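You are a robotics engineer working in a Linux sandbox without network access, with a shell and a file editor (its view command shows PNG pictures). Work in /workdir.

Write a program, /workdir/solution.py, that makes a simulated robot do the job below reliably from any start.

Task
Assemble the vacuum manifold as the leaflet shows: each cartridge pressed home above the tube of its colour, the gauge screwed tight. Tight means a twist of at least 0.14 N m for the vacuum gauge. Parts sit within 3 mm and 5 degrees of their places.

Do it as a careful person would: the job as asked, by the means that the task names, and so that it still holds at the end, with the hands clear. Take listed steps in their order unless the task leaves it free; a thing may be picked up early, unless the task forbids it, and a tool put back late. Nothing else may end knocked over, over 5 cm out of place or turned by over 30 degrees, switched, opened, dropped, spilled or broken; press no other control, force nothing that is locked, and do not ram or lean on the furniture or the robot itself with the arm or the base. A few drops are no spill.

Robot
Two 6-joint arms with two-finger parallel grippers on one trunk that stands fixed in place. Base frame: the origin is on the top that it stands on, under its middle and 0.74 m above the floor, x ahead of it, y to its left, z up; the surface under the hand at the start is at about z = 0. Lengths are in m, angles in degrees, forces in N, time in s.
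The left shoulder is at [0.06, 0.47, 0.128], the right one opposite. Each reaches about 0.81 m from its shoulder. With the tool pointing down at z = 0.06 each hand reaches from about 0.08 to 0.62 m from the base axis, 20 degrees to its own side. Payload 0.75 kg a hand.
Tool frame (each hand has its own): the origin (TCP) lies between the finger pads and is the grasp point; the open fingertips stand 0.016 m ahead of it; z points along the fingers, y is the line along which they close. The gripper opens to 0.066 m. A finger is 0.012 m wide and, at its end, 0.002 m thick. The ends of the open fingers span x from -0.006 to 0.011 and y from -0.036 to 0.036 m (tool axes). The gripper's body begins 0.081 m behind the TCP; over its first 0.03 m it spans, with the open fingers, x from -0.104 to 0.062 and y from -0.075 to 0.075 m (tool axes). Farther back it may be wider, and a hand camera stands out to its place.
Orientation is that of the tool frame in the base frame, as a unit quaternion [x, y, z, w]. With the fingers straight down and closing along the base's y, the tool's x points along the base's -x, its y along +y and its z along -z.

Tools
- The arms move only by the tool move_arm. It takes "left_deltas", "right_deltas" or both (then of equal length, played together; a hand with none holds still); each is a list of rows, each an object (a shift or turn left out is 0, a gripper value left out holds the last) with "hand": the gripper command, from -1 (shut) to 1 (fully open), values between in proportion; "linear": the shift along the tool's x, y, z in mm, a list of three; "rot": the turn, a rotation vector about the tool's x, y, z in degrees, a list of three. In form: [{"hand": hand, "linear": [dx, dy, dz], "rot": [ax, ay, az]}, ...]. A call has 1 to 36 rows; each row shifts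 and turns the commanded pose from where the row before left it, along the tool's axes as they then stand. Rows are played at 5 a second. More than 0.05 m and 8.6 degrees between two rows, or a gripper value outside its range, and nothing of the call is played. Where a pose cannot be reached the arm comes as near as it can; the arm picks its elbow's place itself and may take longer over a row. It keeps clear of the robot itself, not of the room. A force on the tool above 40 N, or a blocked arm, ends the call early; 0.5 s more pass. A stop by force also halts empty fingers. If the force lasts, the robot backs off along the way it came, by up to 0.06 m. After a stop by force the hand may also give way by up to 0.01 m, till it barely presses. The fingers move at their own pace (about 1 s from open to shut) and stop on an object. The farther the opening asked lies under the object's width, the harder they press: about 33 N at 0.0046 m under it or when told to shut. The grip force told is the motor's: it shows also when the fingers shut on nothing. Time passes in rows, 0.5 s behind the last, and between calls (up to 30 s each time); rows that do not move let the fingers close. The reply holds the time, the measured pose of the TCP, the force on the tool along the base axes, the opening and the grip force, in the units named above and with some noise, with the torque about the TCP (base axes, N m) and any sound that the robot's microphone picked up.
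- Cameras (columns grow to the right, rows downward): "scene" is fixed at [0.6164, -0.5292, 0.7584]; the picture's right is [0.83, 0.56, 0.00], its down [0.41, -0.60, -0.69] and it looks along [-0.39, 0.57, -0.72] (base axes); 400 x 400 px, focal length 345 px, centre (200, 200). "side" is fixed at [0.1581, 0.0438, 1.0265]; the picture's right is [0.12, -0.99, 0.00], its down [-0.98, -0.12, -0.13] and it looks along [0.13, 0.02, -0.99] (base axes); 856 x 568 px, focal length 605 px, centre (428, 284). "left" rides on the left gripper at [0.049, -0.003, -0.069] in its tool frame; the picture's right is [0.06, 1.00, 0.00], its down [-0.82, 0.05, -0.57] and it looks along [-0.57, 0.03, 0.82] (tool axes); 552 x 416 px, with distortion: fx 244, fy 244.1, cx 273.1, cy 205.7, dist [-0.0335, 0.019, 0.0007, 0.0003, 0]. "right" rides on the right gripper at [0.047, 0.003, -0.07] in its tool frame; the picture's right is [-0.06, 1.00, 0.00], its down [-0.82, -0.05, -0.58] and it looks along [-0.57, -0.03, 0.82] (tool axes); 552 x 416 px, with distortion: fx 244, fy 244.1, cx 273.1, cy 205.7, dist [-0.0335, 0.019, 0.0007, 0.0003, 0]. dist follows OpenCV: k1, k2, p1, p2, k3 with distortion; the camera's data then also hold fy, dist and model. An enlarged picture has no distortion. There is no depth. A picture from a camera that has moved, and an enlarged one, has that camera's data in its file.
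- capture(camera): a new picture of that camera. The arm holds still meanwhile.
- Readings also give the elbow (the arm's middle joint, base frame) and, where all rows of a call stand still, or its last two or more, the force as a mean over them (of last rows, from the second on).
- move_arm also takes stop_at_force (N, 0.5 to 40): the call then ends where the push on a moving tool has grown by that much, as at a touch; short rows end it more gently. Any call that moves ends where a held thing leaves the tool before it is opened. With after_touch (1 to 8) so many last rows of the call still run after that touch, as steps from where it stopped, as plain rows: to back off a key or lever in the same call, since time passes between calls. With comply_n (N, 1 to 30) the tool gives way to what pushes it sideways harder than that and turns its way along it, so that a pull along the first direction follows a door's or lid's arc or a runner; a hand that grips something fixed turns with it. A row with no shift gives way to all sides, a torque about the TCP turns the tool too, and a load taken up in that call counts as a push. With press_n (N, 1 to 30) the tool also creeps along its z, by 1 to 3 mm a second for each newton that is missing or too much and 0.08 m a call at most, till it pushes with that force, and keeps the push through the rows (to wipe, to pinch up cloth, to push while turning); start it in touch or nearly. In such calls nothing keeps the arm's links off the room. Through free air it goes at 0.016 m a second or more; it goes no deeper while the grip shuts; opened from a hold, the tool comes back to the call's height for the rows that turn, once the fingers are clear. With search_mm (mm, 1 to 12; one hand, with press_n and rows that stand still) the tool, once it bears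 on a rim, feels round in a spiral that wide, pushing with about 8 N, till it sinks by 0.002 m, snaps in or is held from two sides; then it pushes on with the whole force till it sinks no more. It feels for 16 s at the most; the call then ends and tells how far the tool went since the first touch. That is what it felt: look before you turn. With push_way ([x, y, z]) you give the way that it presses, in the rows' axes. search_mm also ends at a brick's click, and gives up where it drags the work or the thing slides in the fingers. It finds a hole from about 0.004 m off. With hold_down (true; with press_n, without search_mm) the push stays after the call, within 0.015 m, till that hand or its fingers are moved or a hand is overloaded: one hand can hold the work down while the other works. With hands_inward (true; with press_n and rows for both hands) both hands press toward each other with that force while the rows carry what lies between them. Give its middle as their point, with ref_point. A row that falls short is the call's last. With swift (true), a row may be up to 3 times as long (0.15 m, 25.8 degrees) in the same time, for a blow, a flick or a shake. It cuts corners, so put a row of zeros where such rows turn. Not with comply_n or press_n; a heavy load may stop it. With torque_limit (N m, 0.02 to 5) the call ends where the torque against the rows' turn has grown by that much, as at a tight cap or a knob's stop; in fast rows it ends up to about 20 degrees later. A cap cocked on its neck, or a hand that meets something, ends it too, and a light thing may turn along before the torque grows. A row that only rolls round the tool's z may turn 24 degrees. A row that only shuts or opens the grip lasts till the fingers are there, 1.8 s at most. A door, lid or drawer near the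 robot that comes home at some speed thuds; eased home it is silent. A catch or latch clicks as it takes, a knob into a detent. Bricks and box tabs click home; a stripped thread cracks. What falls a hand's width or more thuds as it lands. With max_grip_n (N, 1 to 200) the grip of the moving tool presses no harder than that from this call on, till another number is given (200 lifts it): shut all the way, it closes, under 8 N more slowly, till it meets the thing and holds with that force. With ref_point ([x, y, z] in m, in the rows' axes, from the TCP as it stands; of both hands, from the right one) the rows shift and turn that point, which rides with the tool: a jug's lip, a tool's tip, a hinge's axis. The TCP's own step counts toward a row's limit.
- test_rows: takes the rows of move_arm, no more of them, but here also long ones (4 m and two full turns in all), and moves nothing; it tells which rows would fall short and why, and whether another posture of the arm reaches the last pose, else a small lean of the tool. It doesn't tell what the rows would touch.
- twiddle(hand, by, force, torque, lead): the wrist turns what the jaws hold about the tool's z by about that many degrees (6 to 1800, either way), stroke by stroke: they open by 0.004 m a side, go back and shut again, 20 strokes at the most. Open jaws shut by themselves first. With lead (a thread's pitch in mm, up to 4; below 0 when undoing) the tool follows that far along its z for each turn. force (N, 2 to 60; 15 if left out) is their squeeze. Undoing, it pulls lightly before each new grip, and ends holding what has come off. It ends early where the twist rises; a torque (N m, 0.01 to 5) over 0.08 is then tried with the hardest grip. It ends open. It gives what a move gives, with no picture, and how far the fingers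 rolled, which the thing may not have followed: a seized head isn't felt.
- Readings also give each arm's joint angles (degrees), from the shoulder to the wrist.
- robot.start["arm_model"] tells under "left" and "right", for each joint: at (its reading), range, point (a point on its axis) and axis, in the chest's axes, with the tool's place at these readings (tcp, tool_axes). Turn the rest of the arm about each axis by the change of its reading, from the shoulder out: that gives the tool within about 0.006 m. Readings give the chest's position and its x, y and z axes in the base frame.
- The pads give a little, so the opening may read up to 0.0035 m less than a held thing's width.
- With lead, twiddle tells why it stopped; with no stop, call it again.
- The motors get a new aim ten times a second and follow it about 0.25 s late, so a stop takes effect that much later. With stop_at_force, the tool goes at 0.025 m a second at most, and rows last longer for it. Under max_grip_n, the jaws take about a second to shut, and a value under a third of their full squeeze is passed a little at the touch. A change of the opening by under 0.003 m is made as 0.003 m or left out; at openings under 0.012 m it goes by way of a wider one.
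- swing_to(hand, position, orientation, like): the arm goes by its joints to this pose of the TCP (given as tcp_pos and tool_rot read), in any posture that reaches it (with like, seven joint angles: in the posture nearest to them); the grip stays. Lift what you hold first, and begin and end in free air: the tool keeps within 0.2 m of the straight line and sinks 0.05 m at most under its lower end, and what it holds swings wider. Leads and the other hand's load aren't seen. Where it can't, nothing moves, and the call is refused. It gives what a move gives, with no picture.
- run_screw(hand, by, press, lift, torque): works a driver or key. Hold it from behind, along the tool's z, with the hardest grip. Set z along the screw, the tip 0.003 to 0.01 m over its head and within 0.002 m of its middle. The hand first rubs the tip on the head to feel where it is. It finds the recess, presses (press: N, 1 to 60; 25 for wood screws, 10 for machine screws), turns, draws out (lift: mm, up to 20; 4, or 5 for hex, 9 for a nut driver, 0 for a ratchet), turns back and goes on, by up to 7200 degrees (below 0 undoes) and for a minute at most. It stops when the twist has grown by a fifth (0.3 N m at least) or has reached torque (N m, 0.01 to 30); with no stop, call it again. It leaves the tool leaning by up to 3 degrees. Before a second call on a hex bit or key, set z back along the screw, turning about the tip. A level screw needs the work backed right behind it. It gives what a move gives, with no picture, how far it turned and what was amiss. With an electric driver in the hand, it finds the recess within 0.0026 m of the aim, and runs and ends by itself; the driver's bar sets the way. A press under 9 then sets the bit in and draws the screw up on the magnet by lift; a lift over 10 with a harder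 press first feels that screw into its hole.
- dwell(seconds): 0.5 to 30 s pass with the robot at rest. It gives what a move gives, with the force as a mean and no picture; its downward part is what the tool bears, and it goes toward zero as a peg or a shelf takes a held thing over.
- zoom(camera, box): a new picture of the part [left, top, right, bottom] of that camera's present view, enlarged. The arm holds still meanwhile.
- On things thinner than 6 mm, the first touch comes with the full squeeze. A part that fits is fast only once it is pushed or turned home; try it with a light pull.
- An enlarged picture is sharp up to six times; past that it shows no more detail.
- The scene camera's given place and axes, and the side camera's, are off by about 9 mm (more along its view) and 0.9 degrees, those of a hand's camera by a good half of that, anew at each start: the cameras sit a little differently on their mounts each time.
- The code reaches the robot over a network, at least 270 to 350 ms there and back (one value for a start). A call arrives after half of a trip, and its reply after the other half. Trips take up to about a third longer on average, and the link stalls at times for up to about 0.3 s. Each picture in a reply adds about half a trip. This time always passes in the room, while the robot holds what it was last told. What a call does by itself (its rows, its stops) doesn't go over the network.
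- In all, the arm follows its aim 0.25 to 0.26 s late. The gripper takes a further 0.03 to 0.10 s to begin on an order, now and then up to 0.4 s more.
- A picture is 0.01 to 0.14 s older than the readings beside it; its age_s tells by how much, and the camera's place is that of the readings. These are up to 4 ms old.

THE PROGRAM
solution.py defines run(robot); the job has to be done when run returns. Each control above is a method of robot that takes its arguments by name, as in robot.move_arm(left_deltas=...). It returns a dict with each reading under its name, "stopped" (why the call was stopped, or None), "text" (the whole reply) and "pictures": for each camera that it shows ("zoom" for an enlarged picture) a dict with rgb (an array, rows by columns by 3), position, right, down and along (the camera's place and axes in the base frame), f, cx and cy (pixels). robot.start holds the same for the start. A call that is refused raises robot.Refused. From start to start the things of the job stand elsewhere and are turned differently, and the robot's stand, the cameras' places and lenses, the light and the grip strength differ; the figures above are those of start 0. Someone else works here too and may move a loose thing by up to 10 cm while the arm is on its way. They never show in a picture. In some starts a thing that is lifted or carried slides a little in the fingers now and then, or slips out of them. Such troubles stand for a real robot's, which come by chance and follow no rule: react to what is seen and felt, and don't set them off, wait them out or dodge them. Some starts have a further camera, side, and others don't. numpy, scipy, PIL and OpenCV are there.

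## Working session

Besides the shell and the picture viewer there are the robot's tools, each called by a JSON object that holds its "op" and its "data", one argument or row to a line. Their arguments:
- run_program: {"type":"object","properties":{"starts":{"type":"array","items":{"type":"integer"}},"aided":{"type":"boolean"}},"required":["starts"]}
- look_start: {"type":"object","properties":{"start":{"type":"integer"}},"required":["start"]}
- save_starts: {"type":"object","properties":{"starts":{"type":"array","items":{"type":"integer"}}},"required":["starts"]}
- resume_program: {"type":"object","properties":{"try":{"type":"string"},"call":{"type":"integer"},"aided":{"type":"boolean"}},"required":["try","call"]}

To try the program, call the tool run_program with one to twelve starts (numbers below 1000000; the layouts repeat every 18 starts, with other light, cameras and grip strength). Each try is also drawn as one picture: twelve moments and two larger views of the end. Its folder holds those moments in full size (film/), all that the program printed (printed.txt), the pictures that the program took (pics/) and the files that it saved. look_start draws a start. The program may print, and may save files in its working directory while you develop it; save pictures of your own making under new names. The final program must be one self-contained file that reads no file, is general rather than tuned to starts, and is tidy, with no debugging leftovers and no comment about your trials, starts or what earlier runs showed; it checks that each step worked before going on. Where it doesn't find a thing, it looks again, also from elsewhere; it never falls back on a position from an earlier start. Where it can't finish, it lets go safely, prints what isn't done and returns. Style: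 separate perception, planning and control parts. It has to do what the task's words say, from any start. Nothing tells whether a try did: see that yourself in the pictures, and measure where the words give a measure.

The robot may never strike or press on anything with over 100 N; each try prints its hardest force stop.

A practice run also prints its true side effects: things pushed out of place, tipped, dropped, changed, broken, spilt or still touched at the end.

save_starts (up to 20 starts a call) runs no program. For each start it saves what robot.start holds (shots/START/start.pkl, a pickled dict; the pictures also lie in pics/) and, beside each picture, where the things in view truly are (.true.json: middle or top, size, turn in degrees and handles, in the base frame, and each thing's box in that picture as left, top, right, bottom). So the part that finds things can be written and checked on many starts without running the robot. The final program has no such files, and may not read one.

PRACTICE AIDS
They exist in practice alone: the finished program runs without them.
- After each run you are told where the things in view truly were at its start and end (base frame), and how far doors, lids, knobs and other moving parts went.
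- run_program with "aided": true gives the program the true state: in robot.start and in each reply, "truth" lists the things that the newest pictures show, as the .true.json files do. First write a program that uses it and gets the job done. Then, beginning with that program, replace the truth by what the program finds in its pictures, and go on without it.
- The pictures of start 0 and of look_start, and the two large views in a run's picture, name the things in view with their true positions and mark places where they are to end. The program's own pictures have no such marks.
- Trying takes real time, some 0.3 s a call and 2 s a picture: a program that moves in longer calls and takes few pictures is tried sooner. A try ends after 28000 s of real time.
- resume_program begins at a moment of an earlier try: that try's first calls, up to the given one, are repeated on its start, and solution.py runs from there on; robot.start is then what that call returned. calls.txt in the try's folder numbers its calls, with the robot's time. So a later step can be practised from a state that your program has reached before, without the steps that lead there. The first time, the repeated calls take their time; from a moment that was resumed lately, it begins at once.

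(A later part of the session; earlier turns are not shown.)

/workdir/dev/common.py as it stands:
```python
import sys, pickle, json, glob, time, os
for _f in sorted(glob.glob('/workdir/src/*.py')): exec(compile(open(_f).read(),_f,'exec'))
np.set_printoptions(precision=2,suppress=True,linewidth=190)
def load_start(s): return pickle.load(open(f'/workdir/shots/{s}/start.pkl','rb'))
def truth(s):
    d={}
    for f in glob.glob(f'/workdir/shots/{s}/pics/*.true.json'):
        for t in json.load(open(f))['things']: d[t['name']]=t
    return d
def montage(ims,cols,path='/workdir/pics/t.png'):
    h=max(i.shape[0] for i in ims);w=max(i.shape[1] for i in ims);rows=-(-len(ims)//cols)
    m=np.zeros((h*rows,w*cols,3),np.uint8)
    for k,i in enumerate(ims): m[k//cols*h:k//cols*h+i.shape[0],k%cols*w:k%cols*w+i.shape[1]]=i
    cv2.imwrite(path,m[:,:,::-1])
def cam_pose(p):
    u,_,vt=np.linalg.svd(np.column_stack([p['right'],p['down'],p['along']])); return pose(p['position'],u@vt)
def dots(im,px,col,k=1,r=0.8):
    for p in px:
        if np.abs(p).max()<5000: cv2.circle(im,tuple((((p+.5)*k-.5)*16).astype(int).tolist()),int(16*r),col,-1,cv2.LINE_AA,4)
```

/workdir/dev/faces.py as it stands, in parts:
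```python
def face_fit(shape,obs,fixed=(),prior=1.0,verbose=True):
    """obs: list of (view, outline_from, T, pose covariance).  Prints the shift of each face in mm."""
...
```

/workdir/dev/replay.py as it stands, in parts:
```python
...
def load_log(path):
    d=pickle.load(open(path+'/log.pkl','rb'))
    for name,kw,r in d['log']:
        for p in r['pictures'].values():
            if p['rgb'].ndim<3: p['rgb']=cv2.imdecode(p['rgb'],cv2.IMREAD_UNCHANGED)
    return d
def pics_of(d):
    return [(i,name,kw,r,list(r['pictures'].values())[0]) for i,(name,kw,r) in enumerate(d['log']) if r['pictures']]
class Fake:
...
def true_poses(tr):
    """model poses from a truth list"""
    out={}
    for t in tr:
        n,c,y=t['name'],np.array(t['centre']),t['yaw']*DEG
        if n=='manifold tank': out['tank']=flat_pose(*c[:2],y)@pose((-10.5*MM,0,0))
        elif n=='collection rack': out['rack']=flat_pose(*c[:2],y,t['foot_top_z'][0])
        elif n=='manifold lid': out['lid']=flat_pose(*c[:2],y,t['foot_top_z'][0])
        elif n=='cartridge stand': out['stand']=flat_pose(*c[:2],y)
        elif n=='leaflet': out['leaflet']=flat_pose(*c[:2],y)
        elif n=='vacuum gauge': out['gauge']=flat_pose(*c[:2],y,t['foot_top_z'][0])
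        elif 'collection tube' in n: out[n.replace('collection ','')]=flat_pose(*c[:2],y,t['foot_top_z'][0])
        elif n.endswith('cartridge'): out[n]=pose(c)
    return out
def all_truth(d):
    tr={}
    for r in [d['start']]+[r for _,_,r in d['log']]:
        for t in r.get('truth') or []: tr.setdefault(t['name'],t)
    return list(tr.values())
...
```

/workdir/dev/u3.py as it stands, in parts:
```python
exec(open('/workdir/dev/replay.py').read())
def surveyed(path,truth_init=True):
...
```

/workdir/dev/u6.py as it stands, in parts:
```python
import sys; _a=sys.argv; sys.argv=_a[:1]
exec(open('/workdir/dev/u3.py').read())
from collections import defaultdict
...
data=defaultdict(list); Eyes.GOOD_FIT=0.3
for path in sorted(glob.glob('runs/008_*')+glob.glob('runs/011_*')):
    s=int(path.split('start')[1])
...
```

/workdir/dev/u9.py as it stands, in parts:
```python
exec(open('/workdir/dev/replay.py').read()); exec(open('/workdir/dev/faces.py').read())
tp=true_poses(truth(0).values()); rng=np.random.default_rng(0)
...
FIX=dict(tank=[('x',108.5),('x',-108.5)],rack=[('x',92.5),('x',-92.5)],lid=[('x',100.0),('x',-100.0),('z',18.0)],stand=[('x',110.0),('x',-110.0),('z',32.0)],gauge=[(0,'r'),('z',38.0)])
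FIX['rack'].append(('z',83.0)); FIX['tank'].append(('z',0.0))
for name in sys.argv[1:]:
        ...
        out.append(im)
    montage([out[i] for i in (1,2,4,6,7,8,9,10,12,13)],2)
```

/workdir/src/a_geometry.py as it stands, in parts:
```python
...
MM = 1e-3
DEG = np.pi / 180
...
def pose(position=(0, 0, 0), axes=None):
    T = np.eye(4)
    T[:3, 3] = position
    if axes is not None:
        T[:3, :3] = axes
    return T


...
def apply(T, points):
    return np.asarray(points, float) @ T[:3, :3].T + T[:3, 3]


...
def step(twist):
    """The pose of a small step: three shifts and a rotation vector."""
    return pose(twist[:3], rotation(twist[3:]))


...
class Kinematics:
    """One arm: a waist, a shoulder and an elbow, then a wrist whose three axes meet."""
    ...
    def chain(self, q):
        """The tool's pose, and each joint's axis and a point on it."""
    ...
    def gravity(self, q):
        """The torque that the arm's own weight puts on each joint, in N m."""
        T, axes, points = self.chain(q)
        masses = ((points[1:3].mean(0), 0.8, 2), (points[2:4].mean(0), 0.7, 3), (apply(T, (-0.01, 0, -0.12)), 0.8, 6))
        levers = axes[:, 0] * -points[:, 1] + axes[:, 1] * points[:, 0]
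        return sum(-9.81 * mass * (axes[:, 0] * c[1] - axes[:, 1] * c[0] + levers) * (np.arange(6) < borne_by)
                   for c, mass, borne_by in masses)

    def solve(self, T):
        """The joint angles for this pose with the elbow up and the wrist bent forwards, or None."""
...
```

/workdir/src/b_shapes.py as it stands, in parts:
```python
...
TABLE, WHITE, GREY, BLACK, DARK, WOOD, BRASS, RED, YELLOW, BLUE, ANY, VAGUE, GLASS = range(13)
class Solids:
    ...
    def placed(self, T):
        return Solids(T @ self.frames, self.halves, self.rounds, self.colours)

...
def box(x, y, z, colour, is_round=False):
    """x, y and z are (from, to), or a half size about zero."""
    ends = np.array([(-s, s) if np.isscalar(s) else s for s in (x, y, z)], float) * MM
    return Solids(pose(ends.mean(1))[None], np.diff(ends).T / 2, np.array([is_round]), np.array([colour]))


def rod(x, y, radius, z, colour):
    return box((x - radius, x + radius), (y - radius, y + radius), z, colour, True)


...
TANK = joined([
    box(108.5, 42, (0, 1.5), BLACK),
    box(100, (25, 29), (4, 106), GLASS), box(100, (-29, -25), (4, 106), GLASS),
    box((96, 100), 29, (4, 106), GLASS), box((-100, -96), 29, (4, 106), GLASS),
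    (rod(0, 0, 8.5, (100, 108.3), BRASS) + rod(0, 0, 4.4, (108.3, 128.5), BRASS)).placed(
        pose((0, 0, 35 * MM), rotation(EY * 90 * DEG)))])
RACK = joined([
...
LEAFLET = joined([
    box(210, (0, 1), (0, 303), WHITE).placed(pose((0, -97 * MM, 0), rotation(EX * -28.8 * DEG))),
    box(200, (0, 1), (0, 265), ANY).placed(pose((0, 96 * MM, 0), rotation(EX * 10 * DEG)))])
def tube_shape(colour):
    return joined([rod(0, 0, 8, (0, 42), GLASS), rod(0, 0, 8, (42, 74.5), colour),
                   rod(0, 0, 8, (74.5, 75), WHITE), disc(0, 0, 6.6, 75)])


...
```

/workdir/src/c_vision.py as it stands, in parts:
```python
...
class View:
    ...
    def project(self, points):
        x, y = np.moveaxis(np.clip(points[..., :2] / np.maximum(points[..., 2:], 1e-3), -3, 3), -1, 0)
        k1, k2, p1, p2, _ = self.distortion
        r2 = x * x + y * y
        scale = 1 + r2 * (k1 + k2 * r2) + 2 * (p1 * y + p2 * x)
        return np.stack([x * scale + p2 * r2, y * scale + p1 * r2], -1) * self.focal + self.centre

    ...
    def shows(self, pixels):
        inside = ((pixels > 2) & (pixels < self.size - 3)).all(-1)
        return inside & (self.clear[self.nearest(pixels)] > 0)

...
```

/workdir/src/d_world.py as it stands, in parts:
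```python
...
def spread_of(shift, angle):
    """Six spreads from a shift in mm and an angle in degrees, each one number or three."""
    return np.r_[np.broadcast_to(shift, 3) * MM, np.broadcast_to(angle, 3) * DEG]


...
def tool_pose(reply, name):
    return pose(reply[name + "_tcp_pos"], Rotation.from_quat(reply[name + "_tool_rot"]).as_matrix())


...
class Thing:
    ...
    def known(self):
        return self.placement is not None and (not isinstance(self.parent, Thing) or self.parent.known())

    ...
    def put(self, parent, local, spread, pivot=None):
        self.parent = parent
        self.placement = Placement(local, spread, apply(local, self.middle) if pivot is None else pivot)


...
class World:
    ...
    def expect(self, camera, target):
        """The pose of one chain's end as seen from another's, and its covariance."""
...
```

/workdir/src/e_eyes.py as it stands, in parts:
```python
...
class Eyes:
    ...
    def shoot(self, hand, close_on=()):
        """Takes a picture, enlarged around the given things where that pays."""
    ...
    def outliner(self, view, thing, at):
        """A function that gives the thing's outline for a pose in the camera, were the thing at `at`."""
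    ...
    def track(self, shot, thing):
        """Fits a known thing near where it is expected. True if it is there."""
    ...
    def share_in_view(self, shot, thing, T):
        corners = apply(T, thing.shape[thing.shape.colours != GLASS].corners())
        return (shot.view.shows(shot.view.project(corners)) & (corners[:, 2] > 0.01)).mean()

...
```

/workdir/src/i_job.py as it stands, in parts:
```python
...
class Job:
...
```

View /workdir/pics/t.png

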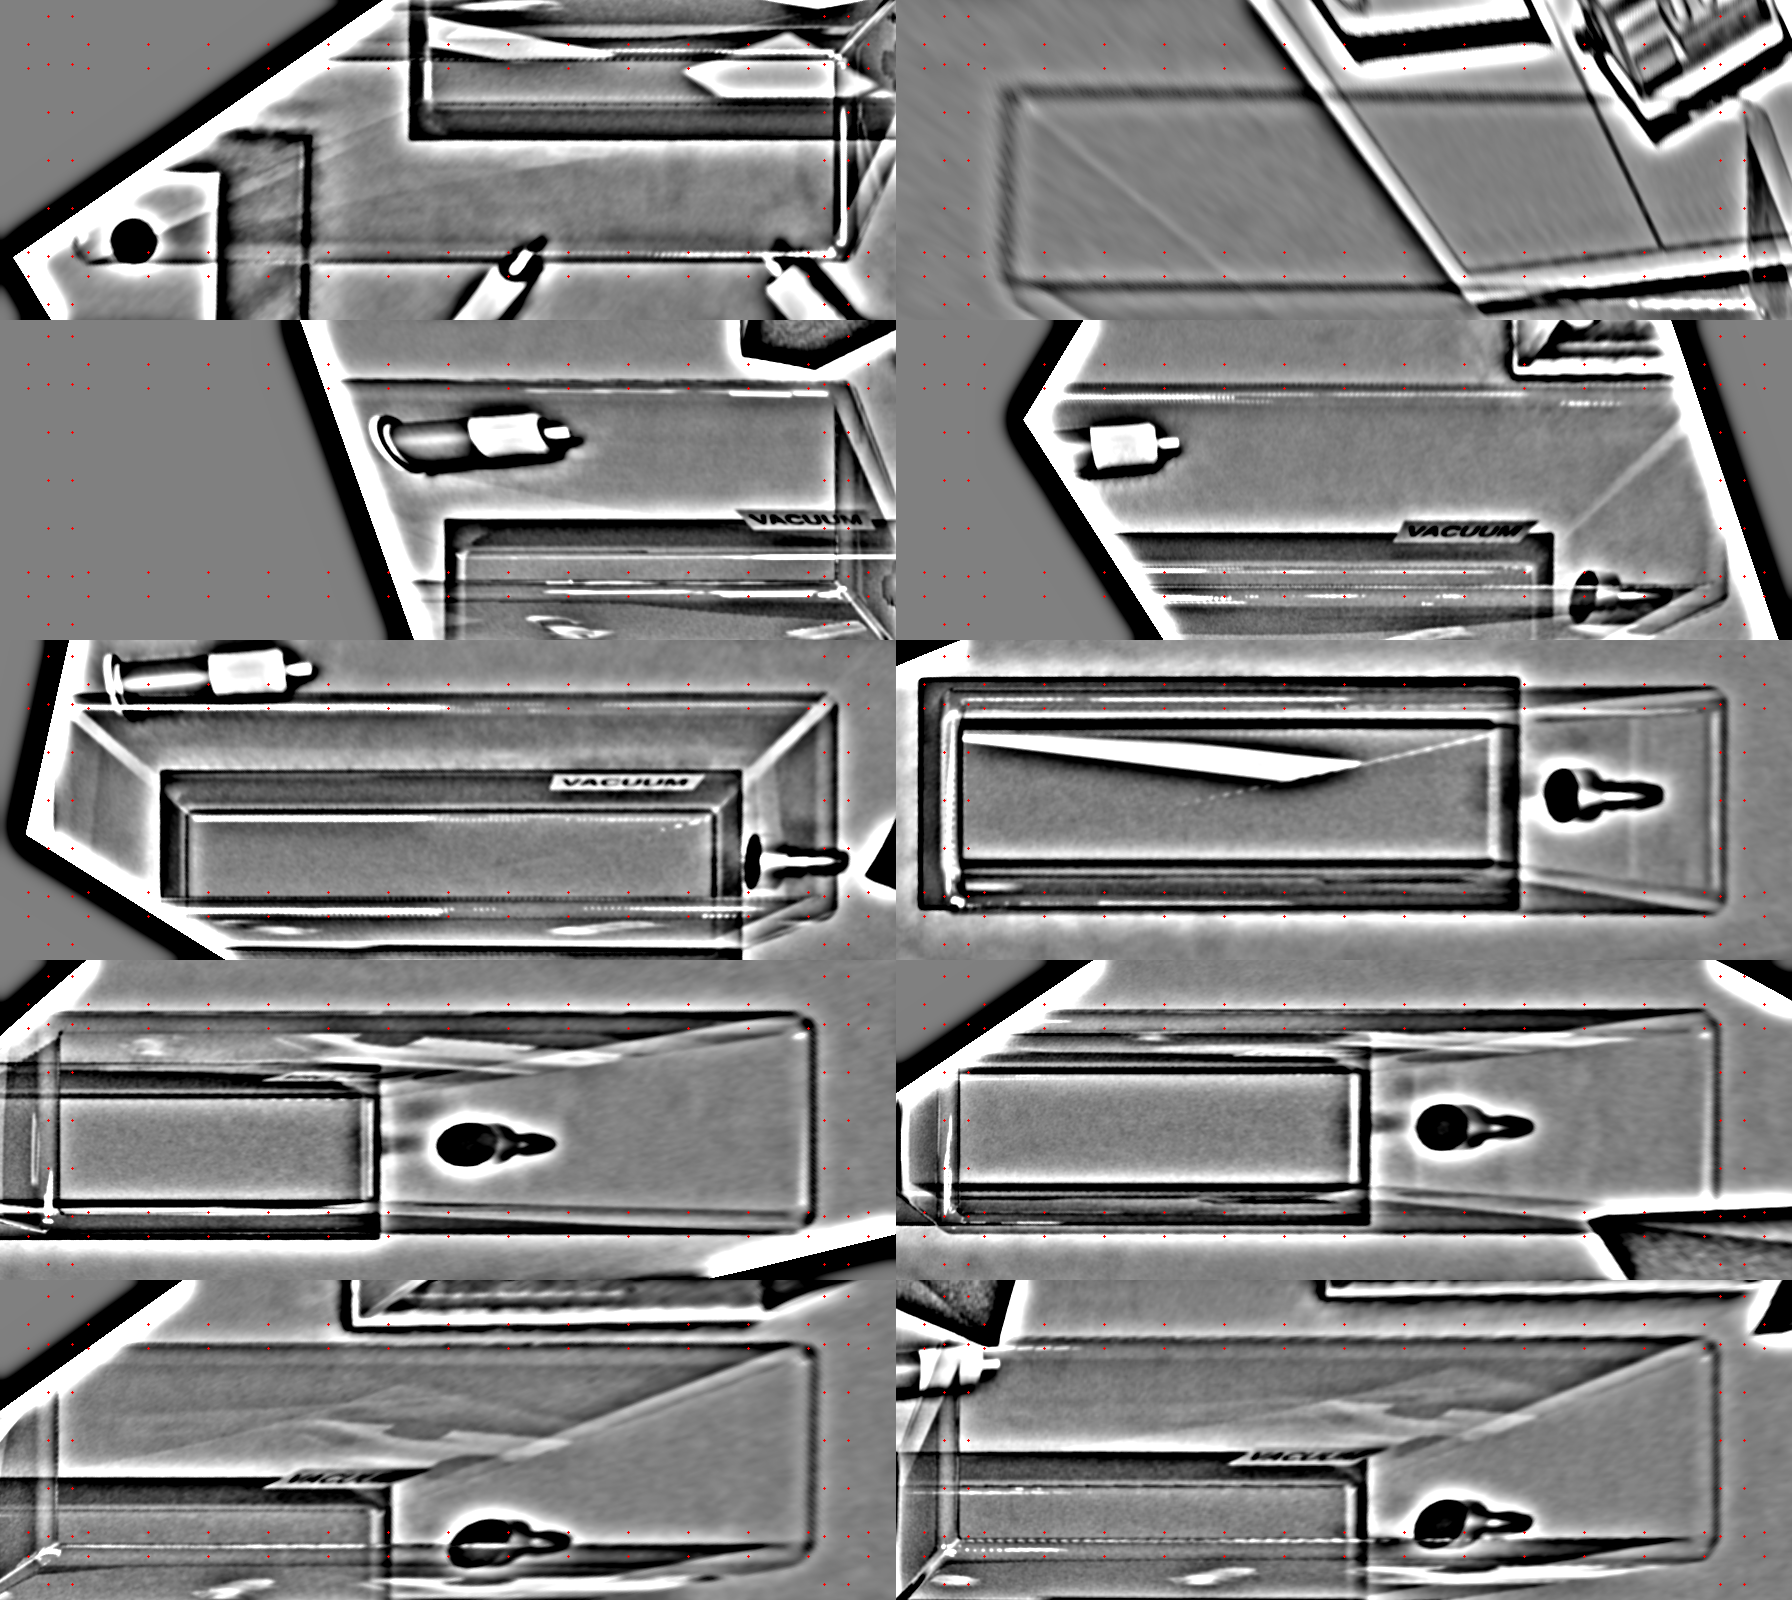

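```bash
cd /workdir && python3 - <<'EOF'
p='/workdir/src/b_shapes.py'; s=open(p).read()
s=s.replace("box(108.5, 42, (0, 1.5), BLACK)","box(108.5, 42, (5.9, 6), BLACK), box(108.4, 41.9, (0, 5.9), GLASS)").replace("(4, 106)","(6, 106)").replace("pose((0, 0, 35 * MM)","pose((0, 0, 38 * MM)")
open(p,'w').write(s)
s=open('dev/u9.py').read()
s=s.replace("FIX['tank'].append(('z',0.0))","FIX['tank']+=[('z',6.0),('z',5.9)]")
s=s.replace("    montage([out[i] for i in (1,2,4,6,7,8,9,10,12,13)],2)","""    crops=[]
    for i,pt in ((1,(108,42,3)),(3,(108,42,3)),(7,(108,42,3)),(2,(-108,42,3))):
        v,of,T,_=obs[i]; best=min(([sx*108.5,sy*42,6] for sx in (1,-1) for sy in (1,-1)),key=lambda p:np.linalg.norm(apply(T,np.array(p)*MM))+10*(not v.shows(v.project(apply(T,np.array(p)*MM)))))
        c=v.project(apply(T,np.array(best)*MM)); crops.append(cv2.resize(np.clip(cv2.getRectSubPix(v.rgb,(112,80),tuple(map(float,c))).astype(float)*1.8,0,255).astype(np.uint8),None,fx=4,fy=4,interpolation=cv2.INTER_CUBIC))
    montage([out[i] for i in (1,4,7,8,9,12)]+[np.hstack(crops[:2]),np.hstack(crops[2:])],2)""")
open('dev/u9.py','w').write(s)
EOF
python3 dev/u9.py tank
```

```text
0.77 0.47 0.66 0.65 0.67 0.51 0.58 0.72 0.84 0.64 0.66 0.68 0.55 0.67 0.66 0.57 tank
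  x=-108.5               +0.00 +-0.03  n=502 sure=0.73
  x=108.5                -0.00 +-0.03  n=616 sure=0.67
  y=-42.0                +0.50 +-0.15  n=1798 sure=0.70
  y=42.0                 +0.74 +-0.13  n=1710 sure=0.89
  z=100.0(lying)         +0.84 +-0.21  n=85 sure=0.47
  z=108.3(lying)         +0.12 +-0.22  n=90 sure=0.55
  z=128.5(lying)         +1.51 +-0.26  n=95 sure=0.58
  z=5.9                  +0.01 +-0.03  n=2313 sure=0.77
  z=6.0                  -0.02 +-0.03  n=2313 sure=0.77
  solid 6 r=8.50         +0.76 +-0.15  n=203 sure=0.48
  solid 7 r=4.40         +0.07 +-0.10  n=201 sure=0.60
  rms px 0.21162435606775648
```

View /workdir/pics/t.png

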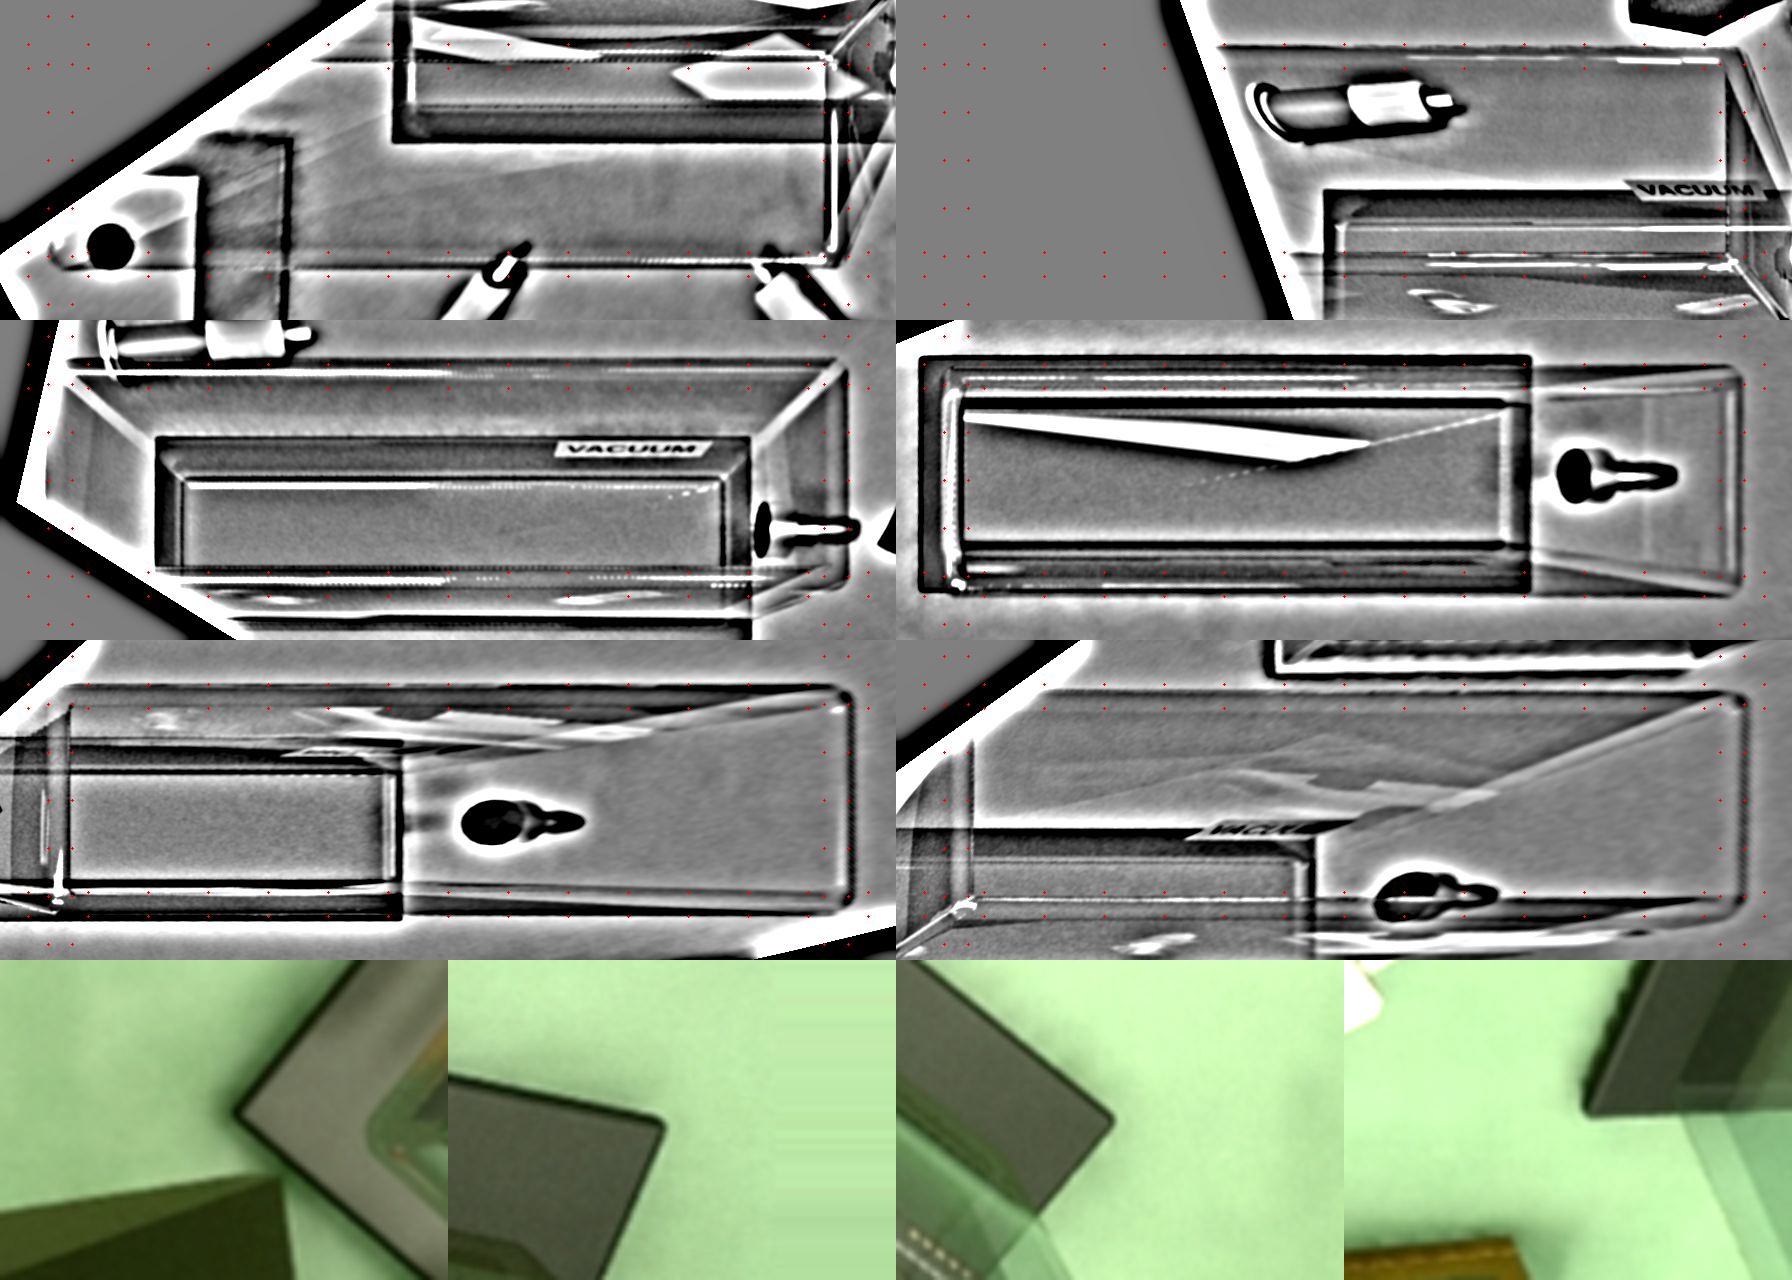

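```bash
cd /workdir && python3 - <<'EOF'
p='/workdir/src/b_shapes.py'; s=open(p).read()
s=s.replace("box(108.5, 42, (5.9, 6), BLACK), box(108.4, 41.9, (0, 5.9), GLASS)","box(108.5, 42, (1.5, 4.5), BLACK)")
s=s.replace("(25, 29)","(23.5, 29)").replace("(-29, -25)","(-29, -23.5)").replace("(96, 100)","(94.5, 100)").replace("(-100, -96)","(-100, -94.5)").replace("pose((0, 0, 38 * MM)","pose((0, 0, 36 * MM)").replace("(6, 106)","(4.5, 106)")
open(p,'w').write(s)
EOF
cat > dev/u10.py <<'EOF'
import sys; _a=sys.argv; sys.argv=_a[:1]
exec(open('/workdir/dev/u3.py').read()); exec(open('/workdir/dev/faces.py').read())
obs=[];obsl=[];obst=[]
for path in sorted(glob.glob('runs/008_*')+glob.glob('runs/011_*')):
    s=int(path.split('start')[1])
    d=load_log(path); P=pics_of(d); fake=Fake(d); job=Job(fake); tp=true_poses(all_truth(d)); shots=[]; tp={**true_poses(truth(s).values()),**tp}
    for i,name,kw,r,p in P[:10]:
        fake.next=r; hand=job.hands[kw['camera']=='right']; shots.append(job.eyes.shoot(hand))
    big=[job.lid,job.stand,job.rack]
    for th in big+[job.tank,job.gauge,*job.tubes.values()]+[job.leaflet]*('leaflet' in tp): th.put(None,tp[th.name],spread_of((.3,.3,.05),(.05,.05,.3)))
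    for _ in range(2):
        for shot in shots:
            for th in big: job.eyes.track(shot,th)
    for shot in shots:
        if len(shot.seen)>=2:
            for th,L in ((job.tank,obs),(job.leaflet,obsl),(job.tubes[BLUE],obst)):
                if th.known():
                    T,cov=job.world.expect(shot.camera,th.chain())
                    if job.eyes.share_in_view(shot,th,T)>0.3:
                        shot.view.likeness=shot.view.likeness.astype(np.float16)
                        L.append((shot.view,job.eyes.outliner(shot.view,th,th.pose()),T,cov))
print(len(obs)); face_fit(TANK,obs,prior=2); print('leaflet',len(obsl)); face_fit(LEAFLET,obsl,prior=2);  print('tube',len(obst)); face_fit(tube_shape(BLUE),obst,prior=3)
EOF
python3 dev/u10.py
```

```text
85
  x=-108.5               -0.20 +-0.08  n=660 sure=0.85
  x=108.5                -0.79 +-0.08  n=710 sure=0.74
  y=-42.0                -0.29 +-0.06  n=1975 sure=0.81
  y=42.0                 +0.31 +-0.06  n=2240 sure=0.91
  z=1.5                  +2.28 +-0.12  n=1633 sure=0.92
  z=100.0(lying)         -0.02 +-0.11  n=591 sure=0.59
  z=108.3(lying)         -0.74 +-0.14  n=609 sure=0.55
  z=128.5(lying)         +0.70 +-0.11  n=592 sure=0.69
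  z=4.5                  -0.35 +-0.10  n=3952 sure=0.82
  solid 5 r=8.50         +0.96 +-0.11  n=1223 sure=0.54
  solid 6 r=4.40         -0.37 +-0.08  n=948 sure=0.72
  rms px 0.3310898277618913
leaflet 57
  x=-200.0               +1.06 +-0.57  n=33 sure=0.35
  x=-210.0               -0.46 +-0.13  n=1170 sure=0.57
  x=200.0                +0.33 +-0.72  n=20 sure=0.23
  x=210.0                +1.60 +-0.15  n=1124 sure=0.62
  y=-84.0                -1.12 +-0.32  n=954 sure=0.36
  y=-85.0                -0.64 +-0.20  n=4719 sure=0.60
  y=94.5                 +0.36 +-1.51  n=29 sure=0.30
  y=95.5                 +0.23 +-1.78  n=24 sure=0.32
  z=-46.7                +4.24 +-0.14  n=1854 sure=0.89
  z=256.3                +3.30 +-0.16  n=1525 sure=0.11
  rms px 0.27254575187812147
tube 44
  z=42.0                 +2.66 +-0.29  n=283 sure=0.68
  z=74.5                 -2.03 +-0.32  n=340 sure=0.53
  z=75.0                 -1.89 +-0.32  n=394 sure=0.49
  solid 0 r=8.00         -0.61 +-0.14  n=283 sure=0.68
  solid 1 r=8.00         -0.61 +-0.07  n=861 sure=0.60
  solid 2 r=8.00         -0.40 +-0.22  n=510 sure=0.53
  solid 3 r=6.60         -0.00 +-0.25  n=224 sure=0.45
  rms px 0.41200346345506217
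```

```bash
cd /workdir && python3 - <<'EOF'
p='/workdir/src/b_shapes.py'; s=open(p).read()
s=s.replace("box(108.5, 42, (1.5, 4.5), BLACK)","box(108.2, 42.3, (3.5, 4.2), BLACK)").replace("(rod(0, 0, 8.5, (100, 108.3), BRASS) + rod(0, 0, 4.4, (108.3, 128.5), BRASS))","(rod(0, 0, 9.2, (100, 108), BRASS) + rod(0, 0, 4.2, (108, 129.5), BRASS))")
s=s.replace("box(210, (0, 1), (0, 303), WHITE).placed(pose((0, -97 * MM, 0)","box(210.5, (0, 0.1), (4, 303), WHITE).placed(pose((0, -97.5 * MM, 0)")
open(p,'w').write(s)
p='/workdir/dev/replay.py'; s=open(p).read(); s=s.replace("-10.5*MM","-11*MM"); open(p,'w').write(s)
EOF
cat > dev/u11.py <<'EOF'
import sys; _a=sys.argv; sys.argv=_a[:1]
exec(open('/workdir/dev/u3.py').read())
W=[];E=[];keep=[]
for path in sorted(glob.glob('runs/008_*')+glob.glob('runs/011_*')):
    d,job,shots,tp=surveyed(path)
    for h in job.hands: E.append(np.r_[h.errors.value/DEG,h.mount.value/spread_of(1,1),h.fingers.value/spread_of(1,1)])
    for shot in shots:
        if len(shot.seen)>=3: W.append(shot.camera[1].value/spread_of(1,1))
    keep.append((path,[(s.camera[0].hand.name,s.camera[0].reading,next((t.name for t in job.world.things if t.placement is s.target[-1]),'fingers'),s.T,s.information,s.middle) for s in job.world.sightings],tp,{h.name:h.mount.T for h in job.hands},d['start']['arm_model'],d['start']['chest position']))
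W=np.array(W);E=np.array(E); print(len(W),'wobble rms',np.sqrt((W**2).mean(0))); print('errors mean',E.mean(0)); print('std',E.std(0)); print(E[:,:16])
pickle.dump(keep,open('dev/sightings.pkl','wb'))
EOF
python3 dev/u11.py
```

```text
94 wobble rms [0.27 0.33 0.35 0.1  0.08 0.1 ]
errors mean [-0.04 -0.08  0.06  0.05 -0.03  0.64 -0.    0.   -0.19 -0.01  0.27  0.41 -1.22  0.13 -0.    0.02  0.12 -0.11 -0.26  0.04 -0.02 -0.01]
std [1.05 0.47 0.41 2.54 1.45 1.65 0.03 0.01 0.44 0.13 3.3  2.93 5.49 0.27 0.26 0.24 0.49 0.42 0.92 0.14 0.11 0.06]
[[  1.35  -0.12  -0.27  -2.78  -0.13   2.89  -0.01  -0.01   0.47   0.05  -6.71  -1.44  -2.09   0.14  -0.27  -0.26]
 [ -1.95  -0.3    0.17   3.86   1.33  -1.06   0.01   0.01  -0.75   0.07   2.69  -3.7    1.24   0.06  -0.16   0.07]
 [  1.58   0.03  -0.04  -3.93   0.73  -3.05  -0.11  -0.01  -0.58  -0.53  -2.85   2.98  13.21   0.83  -0.12  -0.09]
 [  1.59  -0.32   0.58  -2.93  -2.68  -0.86   0.03  -0.    -0.17  -0.12  -0.15  -3.8    4.06   0.1    0.3    0.01]
 [ -0.39  -0.45   0.31   2.07  -1.8    2.2    0.02  -0.01   0.66   0.08   1.67  -1.93   2.97   0.12   0.07  -0.08]
 [ -1.22  -0.37  -0.04   2.26   1.34   0.94  -0.01   0.01  -0.42   0.1    2.24   2.04  -4.58   0.08  -0.21   0.22]
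 [  0.91   0.12  -0.22  -1.67  -0.01   2.95  -0.01  -0.01   0.17   0.03   0.83   2.38  -1.85  -0.08  -0.37  -0.19]
 [ -1.22  -0.37  -0.17   2.58   1.51   0.74  -0.01   0.01  -0.16   0.02   3.97   1.73  -4.74   0.27  -0.08  -0.38]
 [  0.02   0.37  -0.07  -0.17   0.18  -2.16   0.     0.    -0.51   0.     4.23   2.93  -4.     0.11  -0.02  -0.26]
 [ -0.11  -0.72   0.83   1.53  -2.28  -1.74   0.     0.     0.49  -0.1    1.21  -4.44  -4.62  -0.11   0.3    0.69]
 [  0.69   0.84  -0.62  -3.9    1.22  -0.65   0.01  -0.01  -0.84  -0.02  -1.61   6.04  -5.63   0.3   -0.11   0.07]
 [  0.11  -0.7    0.63   1.12  -2.64   1.1    0.02   0.     0.22  -0.06   0.67  -2.12  -6.07  -0.1    0.2    0.33]
 [ -1.19   0.63  -0.35   1.93   2.01   2.13  -0.04   0.01  -0.83   0.18  -7.76  -0.4    7.3    0.15   0.27  -0.26]
 [ -1.35  -1.09   0.69   4.3   -1.23   1.3    0.02   0.01   0.32  -0.03  -0.01  -2.19  -3.59  -0.1    0.29  -0.03]
 [  0.28   0.22  -0.11  -0.54   0.48   0.3    0.    -0.    -0.4   -0.01   1.34   1.05  -4.65   0.28  -0.34  -0.11]
 [ -0.53  -0.56   0.46   1.79  -0.6    1.82  -0.01   0.01   0.25  -0.     6.02   2.22  -9.34  -0.16  -0.2    0.19]
 [  0.11   0.44  -0.76  -0.71   1.05   1.51   0.02  -0.01  -0.24   0.04  -0.86   2.64  -2.75  -0.01  -0.07   0.24]
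 [  0.35  -0.19   0.51  -0.86  -1.16  -0.85   0.03   0.    -0.36   0.04   1.29   2.1  -11.76   0.07   0.1   -0.24]
 [  0.93   0.54  -0.    -3.01   0.11   1.91  -0.01  -0.01  -0.48  -0.05  -0.62   2.17   0.62   0.34  -0.1    0.15]
 [ -1.42   0.22  -0.42   2.18   2.29  -0.01  -0.04   0.01  -0.82   0.05   2.79   1.85   0.36   0.62  -0.04   0.15]
 [  1.5    0.45  -0.1   -4.18   0.25  -0.11  -0.01  -0.    -0.07   0.     1.18  -5.86   2.13  -0.41   0.32   0.34]
 [  0.63  -0.11   0.37  -1.9   -0.28   3.1    0.     0.01  -0.39   0.    -3.55   4.02   8.17   0.17  -0.23   0.06]
 [ -0.32  -0.3    0.15   2.01  -1.94   2.22   0.01  -0.     0.31   0.06   4.28   2.12  -2.44  -0.12  -0.35  -0.19]
 [ -1.4   -0.23  -0.16   2.27   1.48   0.76   0.     0.    -0.4    0.04  -3.92  -0.46  -1.1    0.58   0.72   0.14]]
```

```bash
cd /workdir && cat > dev/u12.py <<'EOF'
exec(open('/workdir/dev/common.py').read())
rows=[]
for path in sorted(glob.glob('runs/008_*')+glob.glob('runs/011_*')):
    d=pickle.load(open(path+'/log.pkl','rb')); st=d['start']
    for h in ('left','right'):
        k=Kinematics(st['arm_model'][h],np.array(st['chest position'])); C=tool_pose(st,h); qc=k.solve(C); n=0; out=[]
        for name,kw,r in d['log']:
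            if name=='move_arm' and h+'_deltas' in kw:
                qs=[qc]
                for row in kw[h+'_deltas']:
                    C=C@step(np.r_[np.array(row.get('linear',[0,0,0]))*MM,np.array(row.get('rot',[0,0,0]))*DEG]); qs.append(k.solve(C))
                q=k.solve(tool_pose(r,h)); out.append(((q-qs[-1])/DEG,(qs[-1]-qs[0])/DEG,(qs[-1]-qs[-3])/DEG,k.gravity(q),q/DEG)); qc=qs[-1]
        rows.append((path,h,out))
for path,h,out in rows[:2]+rows[6:7]:
    print(path,h)
    for e,mv,last,g,q in out: print('  e',e,'move',mv.round(1),'g',g[1:5].round(1))
pickle.dump(rows,open('dev/moves.pkl','wb'))
EOF
python3 dev/u12.py
```

```text
Traceback (most recent call last):
  File "/workdir/dev/u12.py", line 12, in <module>
    q=k.solve(tool_pose(r,h)); out.append(((q-qs[-1])/DEG,(qs[-1]-qs[0])/DEG,(qs[-1]-qs[-3])/DEG,k.gravity(q),q/DEG)); qc=qs[-1]
                                                                                     ~~^^^^
IndexError: list index out of range
```

```bash
cd /workdir && sed -i 's/qs\[-1\]-qs\[-3\]/qs[-1]-qs[-2]/' dev/u12.py && python3 dev/u12.py
```

```text
runs/008_start0 left
  e [-0.33 -0.19  0.37  0.25  0.18 -0.42] move [-27.  -38.7  27.3  31.6 -26.6  56.4] g [ 2.7  3.5 -0.2  0.3]
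  e [-1.21  0.   -0.11  0.62  0.52 -0.6 ] move [-27.1 -15.9  22.8  16.3  17.4 -32.4] g [ 1.1  3.4 -0.4  0.2]
  e [ 0.25 -0.9   0.99 -0.1  -0.32  0.42] move [ 68.6  22.2 -36.2 -62.1   4.3 -48.4] g [3.  3.3 0.2 0.3]
  e [ 0.18 -0.15 -0.25  0.49 -0.14  0.45] move [ -20.6  -14.7   13.7  -18.2   12.4 -128.6] g [1.4 3.  0.2 0.1]
  e [ 1.01 -0.52  0.44 -0.9   0.45  1.15] move [ 62.3   4.7   3.8  -5.4 -16.1 -60.6] g [2.1 3.2 0.3 0.1]
  e [ 1.3   0.2   0.34 -1.15  0.8   1.12] move [ 0.  -1.8  5.   0.5 -2.9  2.6] g [2.  3.3 0.3 0.1]
  e [ 1.5   0.46  0.03 -1.02  0.94  1.29] move [-0.9 -0.4  2.1 -0.5 -1.9  0.6] g [2.  3.3 0.4 0.1]
  e [ 1.67  0.27  0.27 -1.39  0.84  1.27] move [-0.8 -0.7  1.6  0.9 -1.3 -0.5] g [2.  3.4 0.4 0.1]
  e [ 1.39  0.18  0.28 -0.75  0.15  0.89] move [ 0.1 -0.2  0.  -0.5  0.7  0.6] g [2.  3.4 0.4 0.1]
  e [ 0.99 -0.55  1.   -0.61  0.09  0.58] move [ 0.5  0.9 -1.  -0.3  0.4  0.2] g [2.  3.4 0.4 0.1]
  e [-1.43 -0.25  0.29  1.24 -0.27 -1.55] move [-123.3    2.     2.4   37.2   14.5  140.1] g [ 2.2  3.4 -0.   0.1]
  e [-1.01 -0.28  0.37  0.93 -0.23 -0.99] move [-1.2  0.   0.   0.4  0.1  1.3] g [ 2.2  3.4 -0.   0.1]
runs/008_start0 right
  e [-0.83  0.59 -0.45  0.77  0.56 -0.72] move [-66.8 -30.4  32.1  -0.4  -2.7 -66.8] g [ 2.2  3.4 -0.   0.1]
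  e [-0.85 -0.55  0.66  0.49  0.74 -0.91] move [ 42.8   4.7 -14.7  31.4 -27.2 125.5] g [ 2.7  3.5 -0.2  0.3]
  e [-1.13  0.14 -0.15  0.61  0.56 -0.7 ] move [-26.1 -16.4  22.9  16.4  16.7 -31.1] g [ 1.1  3.4 -0.4  0.2]
  e [ 0.25 -0.63  0.59 -0.13  0.06  0.46] move [ 67.5  23.  -36.9 -62.    5.7 -49.4] g [3.1 3.2 0.2 0.3]
  e [-0.06  0.01 -0.18  0.42 -0.35  0.44] move [ -21.5  -15.6   15.1  -17.5   11.1 -129.1] g [1.4 3.  0.2 0.1]
  e [ 0.81 -0.16 -0.37 -0.67  0.81  0.79] move [ 62.6   4.9   3.   -5.8 -15.3 -60.7] g [2.1 3.2 0.3 0.2]
  e [ 0.98  0.52 -0.3  -0.81  0.65  0.26] move [ 0.  -1.8  5.1  0.5 -3.   2.6] g [2.  3.3 0.3 0.1]
  e [ 1.05  0.52 -0.08 -0.81  0.7   0.79] move [ 0.2 -0.9  2.6 -0.9 -1.2  1.7] g [2.  3.3 0.4 0.1]
  e [ 1.02  0.54 -0.31 -0.89  0.79  0.64] move [-1.  -0.4  1.1  1.1 -1.2 -0.8] g [2.  3.3 0.3 0.1]
  e [ 0.83 -0.3   0.16 -0.56  0.73  0.3 ] move [ 0.1  0.8 -0.3 -0.8 -0.3  0.6] g [1.9 3.4 0.4 0.1]
  e [ 1.1  -0.17  0.7  -1.03  0.36  0.58] move [ 0.5  0.3 -0.8  0.3  0.9  0.2] g [2.  3.3 0.4 0.1]
  e [-0.61 -0.13 -0.25  0.51  0.18 -0.88] move [-124.1    2.2    3.    37.3   14.1  139.4] g [ 2.2  3.4 -0.   0.1]
  e [-0.85 -0.1  -0.14  0.71  0.07 -1.12] move [-1.2  0.   0.   0.4  0.1  1.3] g [ 2.2  3.4 -0.   0.1]
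runs/008_start15 left
  e [-0.72  0.15 -0.07  0.59  0.52 -0.66] move [-28.7 -50.   45.8  31.5 -33.8  54.6] g [ 2.7  3.5 -0.2  0.3]
  e [-1.7   0.03  0.37  1.1   0.66 -1.22] move [-26.4 -16.6  23.3  16.1  16.9 -32. ] g [ 1.1  3.4 -0.4  0.2]
  e [ 0.25 -0.92  0.99  0.06 -0.19  0.56] move [ 68.4  23.3 -37.3 -62.3   5.2 -48.5] g [3.1 3.3 0.2 0.3]
  e [-0.25 -0.47  0.11  0.61 -0.59  0.05] move [ -21.4  -15.2   14.4  -17.6   11.6 -129.1] g [1.4 3.  0.2 0.1]
  e [ 1.2  -0.73  0.36 -1.05  0.63  1.18] move [ 61.7   5.2   3.2  -5.  -15.9 -60.8] g [2.1 3.2 0.3 0.2]
  e [ 1.29  0.2   0.14 -1.25  0.63  0.69] move [ 0.1 -1.8  5.1  0.5 -3.   2.6] g [2.1 3.3 0.3 0.1]
  e [ 1.52  0.04  0.21 -1.02  0.64  0.55] move [-0.6 -1.1  2.6 -0.6 -1.5  1. ] g [2.  3.3 0.4 0.1]
  e [ 1.55  0.05  0.1  -1.16  0.67  1.2 ] move [-0.8 -0.3  1.2  0.9 -1.1  0.1] g [2.  3.4 0.3 0.1]
  e [ 1.3   0.06  0.01 -0.7   0.28  1.03] move [ 0.3 -0.4  0.4 -0.8  0.6 -0.8] g [1.9 3.4 0.4 0.1]
  e [ 1.52 -0.38  0.88 -1.31  0.69  0.98] move [ 0.3  0.8 -0.9 -0.1  0.1  0.7] g [2.  3.3 0.4 0.1]
  e [-1.19 -0.23  0.23  0.96 -0.55 -1.29] move [-122.2    2.4    2.8   37.    14.4  140.6] g [ 2.3  3.4 -0.   0.1]
  e [-1.36 -0.2   0.27  1.17 -0.23 -1.57] move [-1.2  0.   0.   0.3  0.1  1.3] g [ 2.3  3.4 -0.   0.1]
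```

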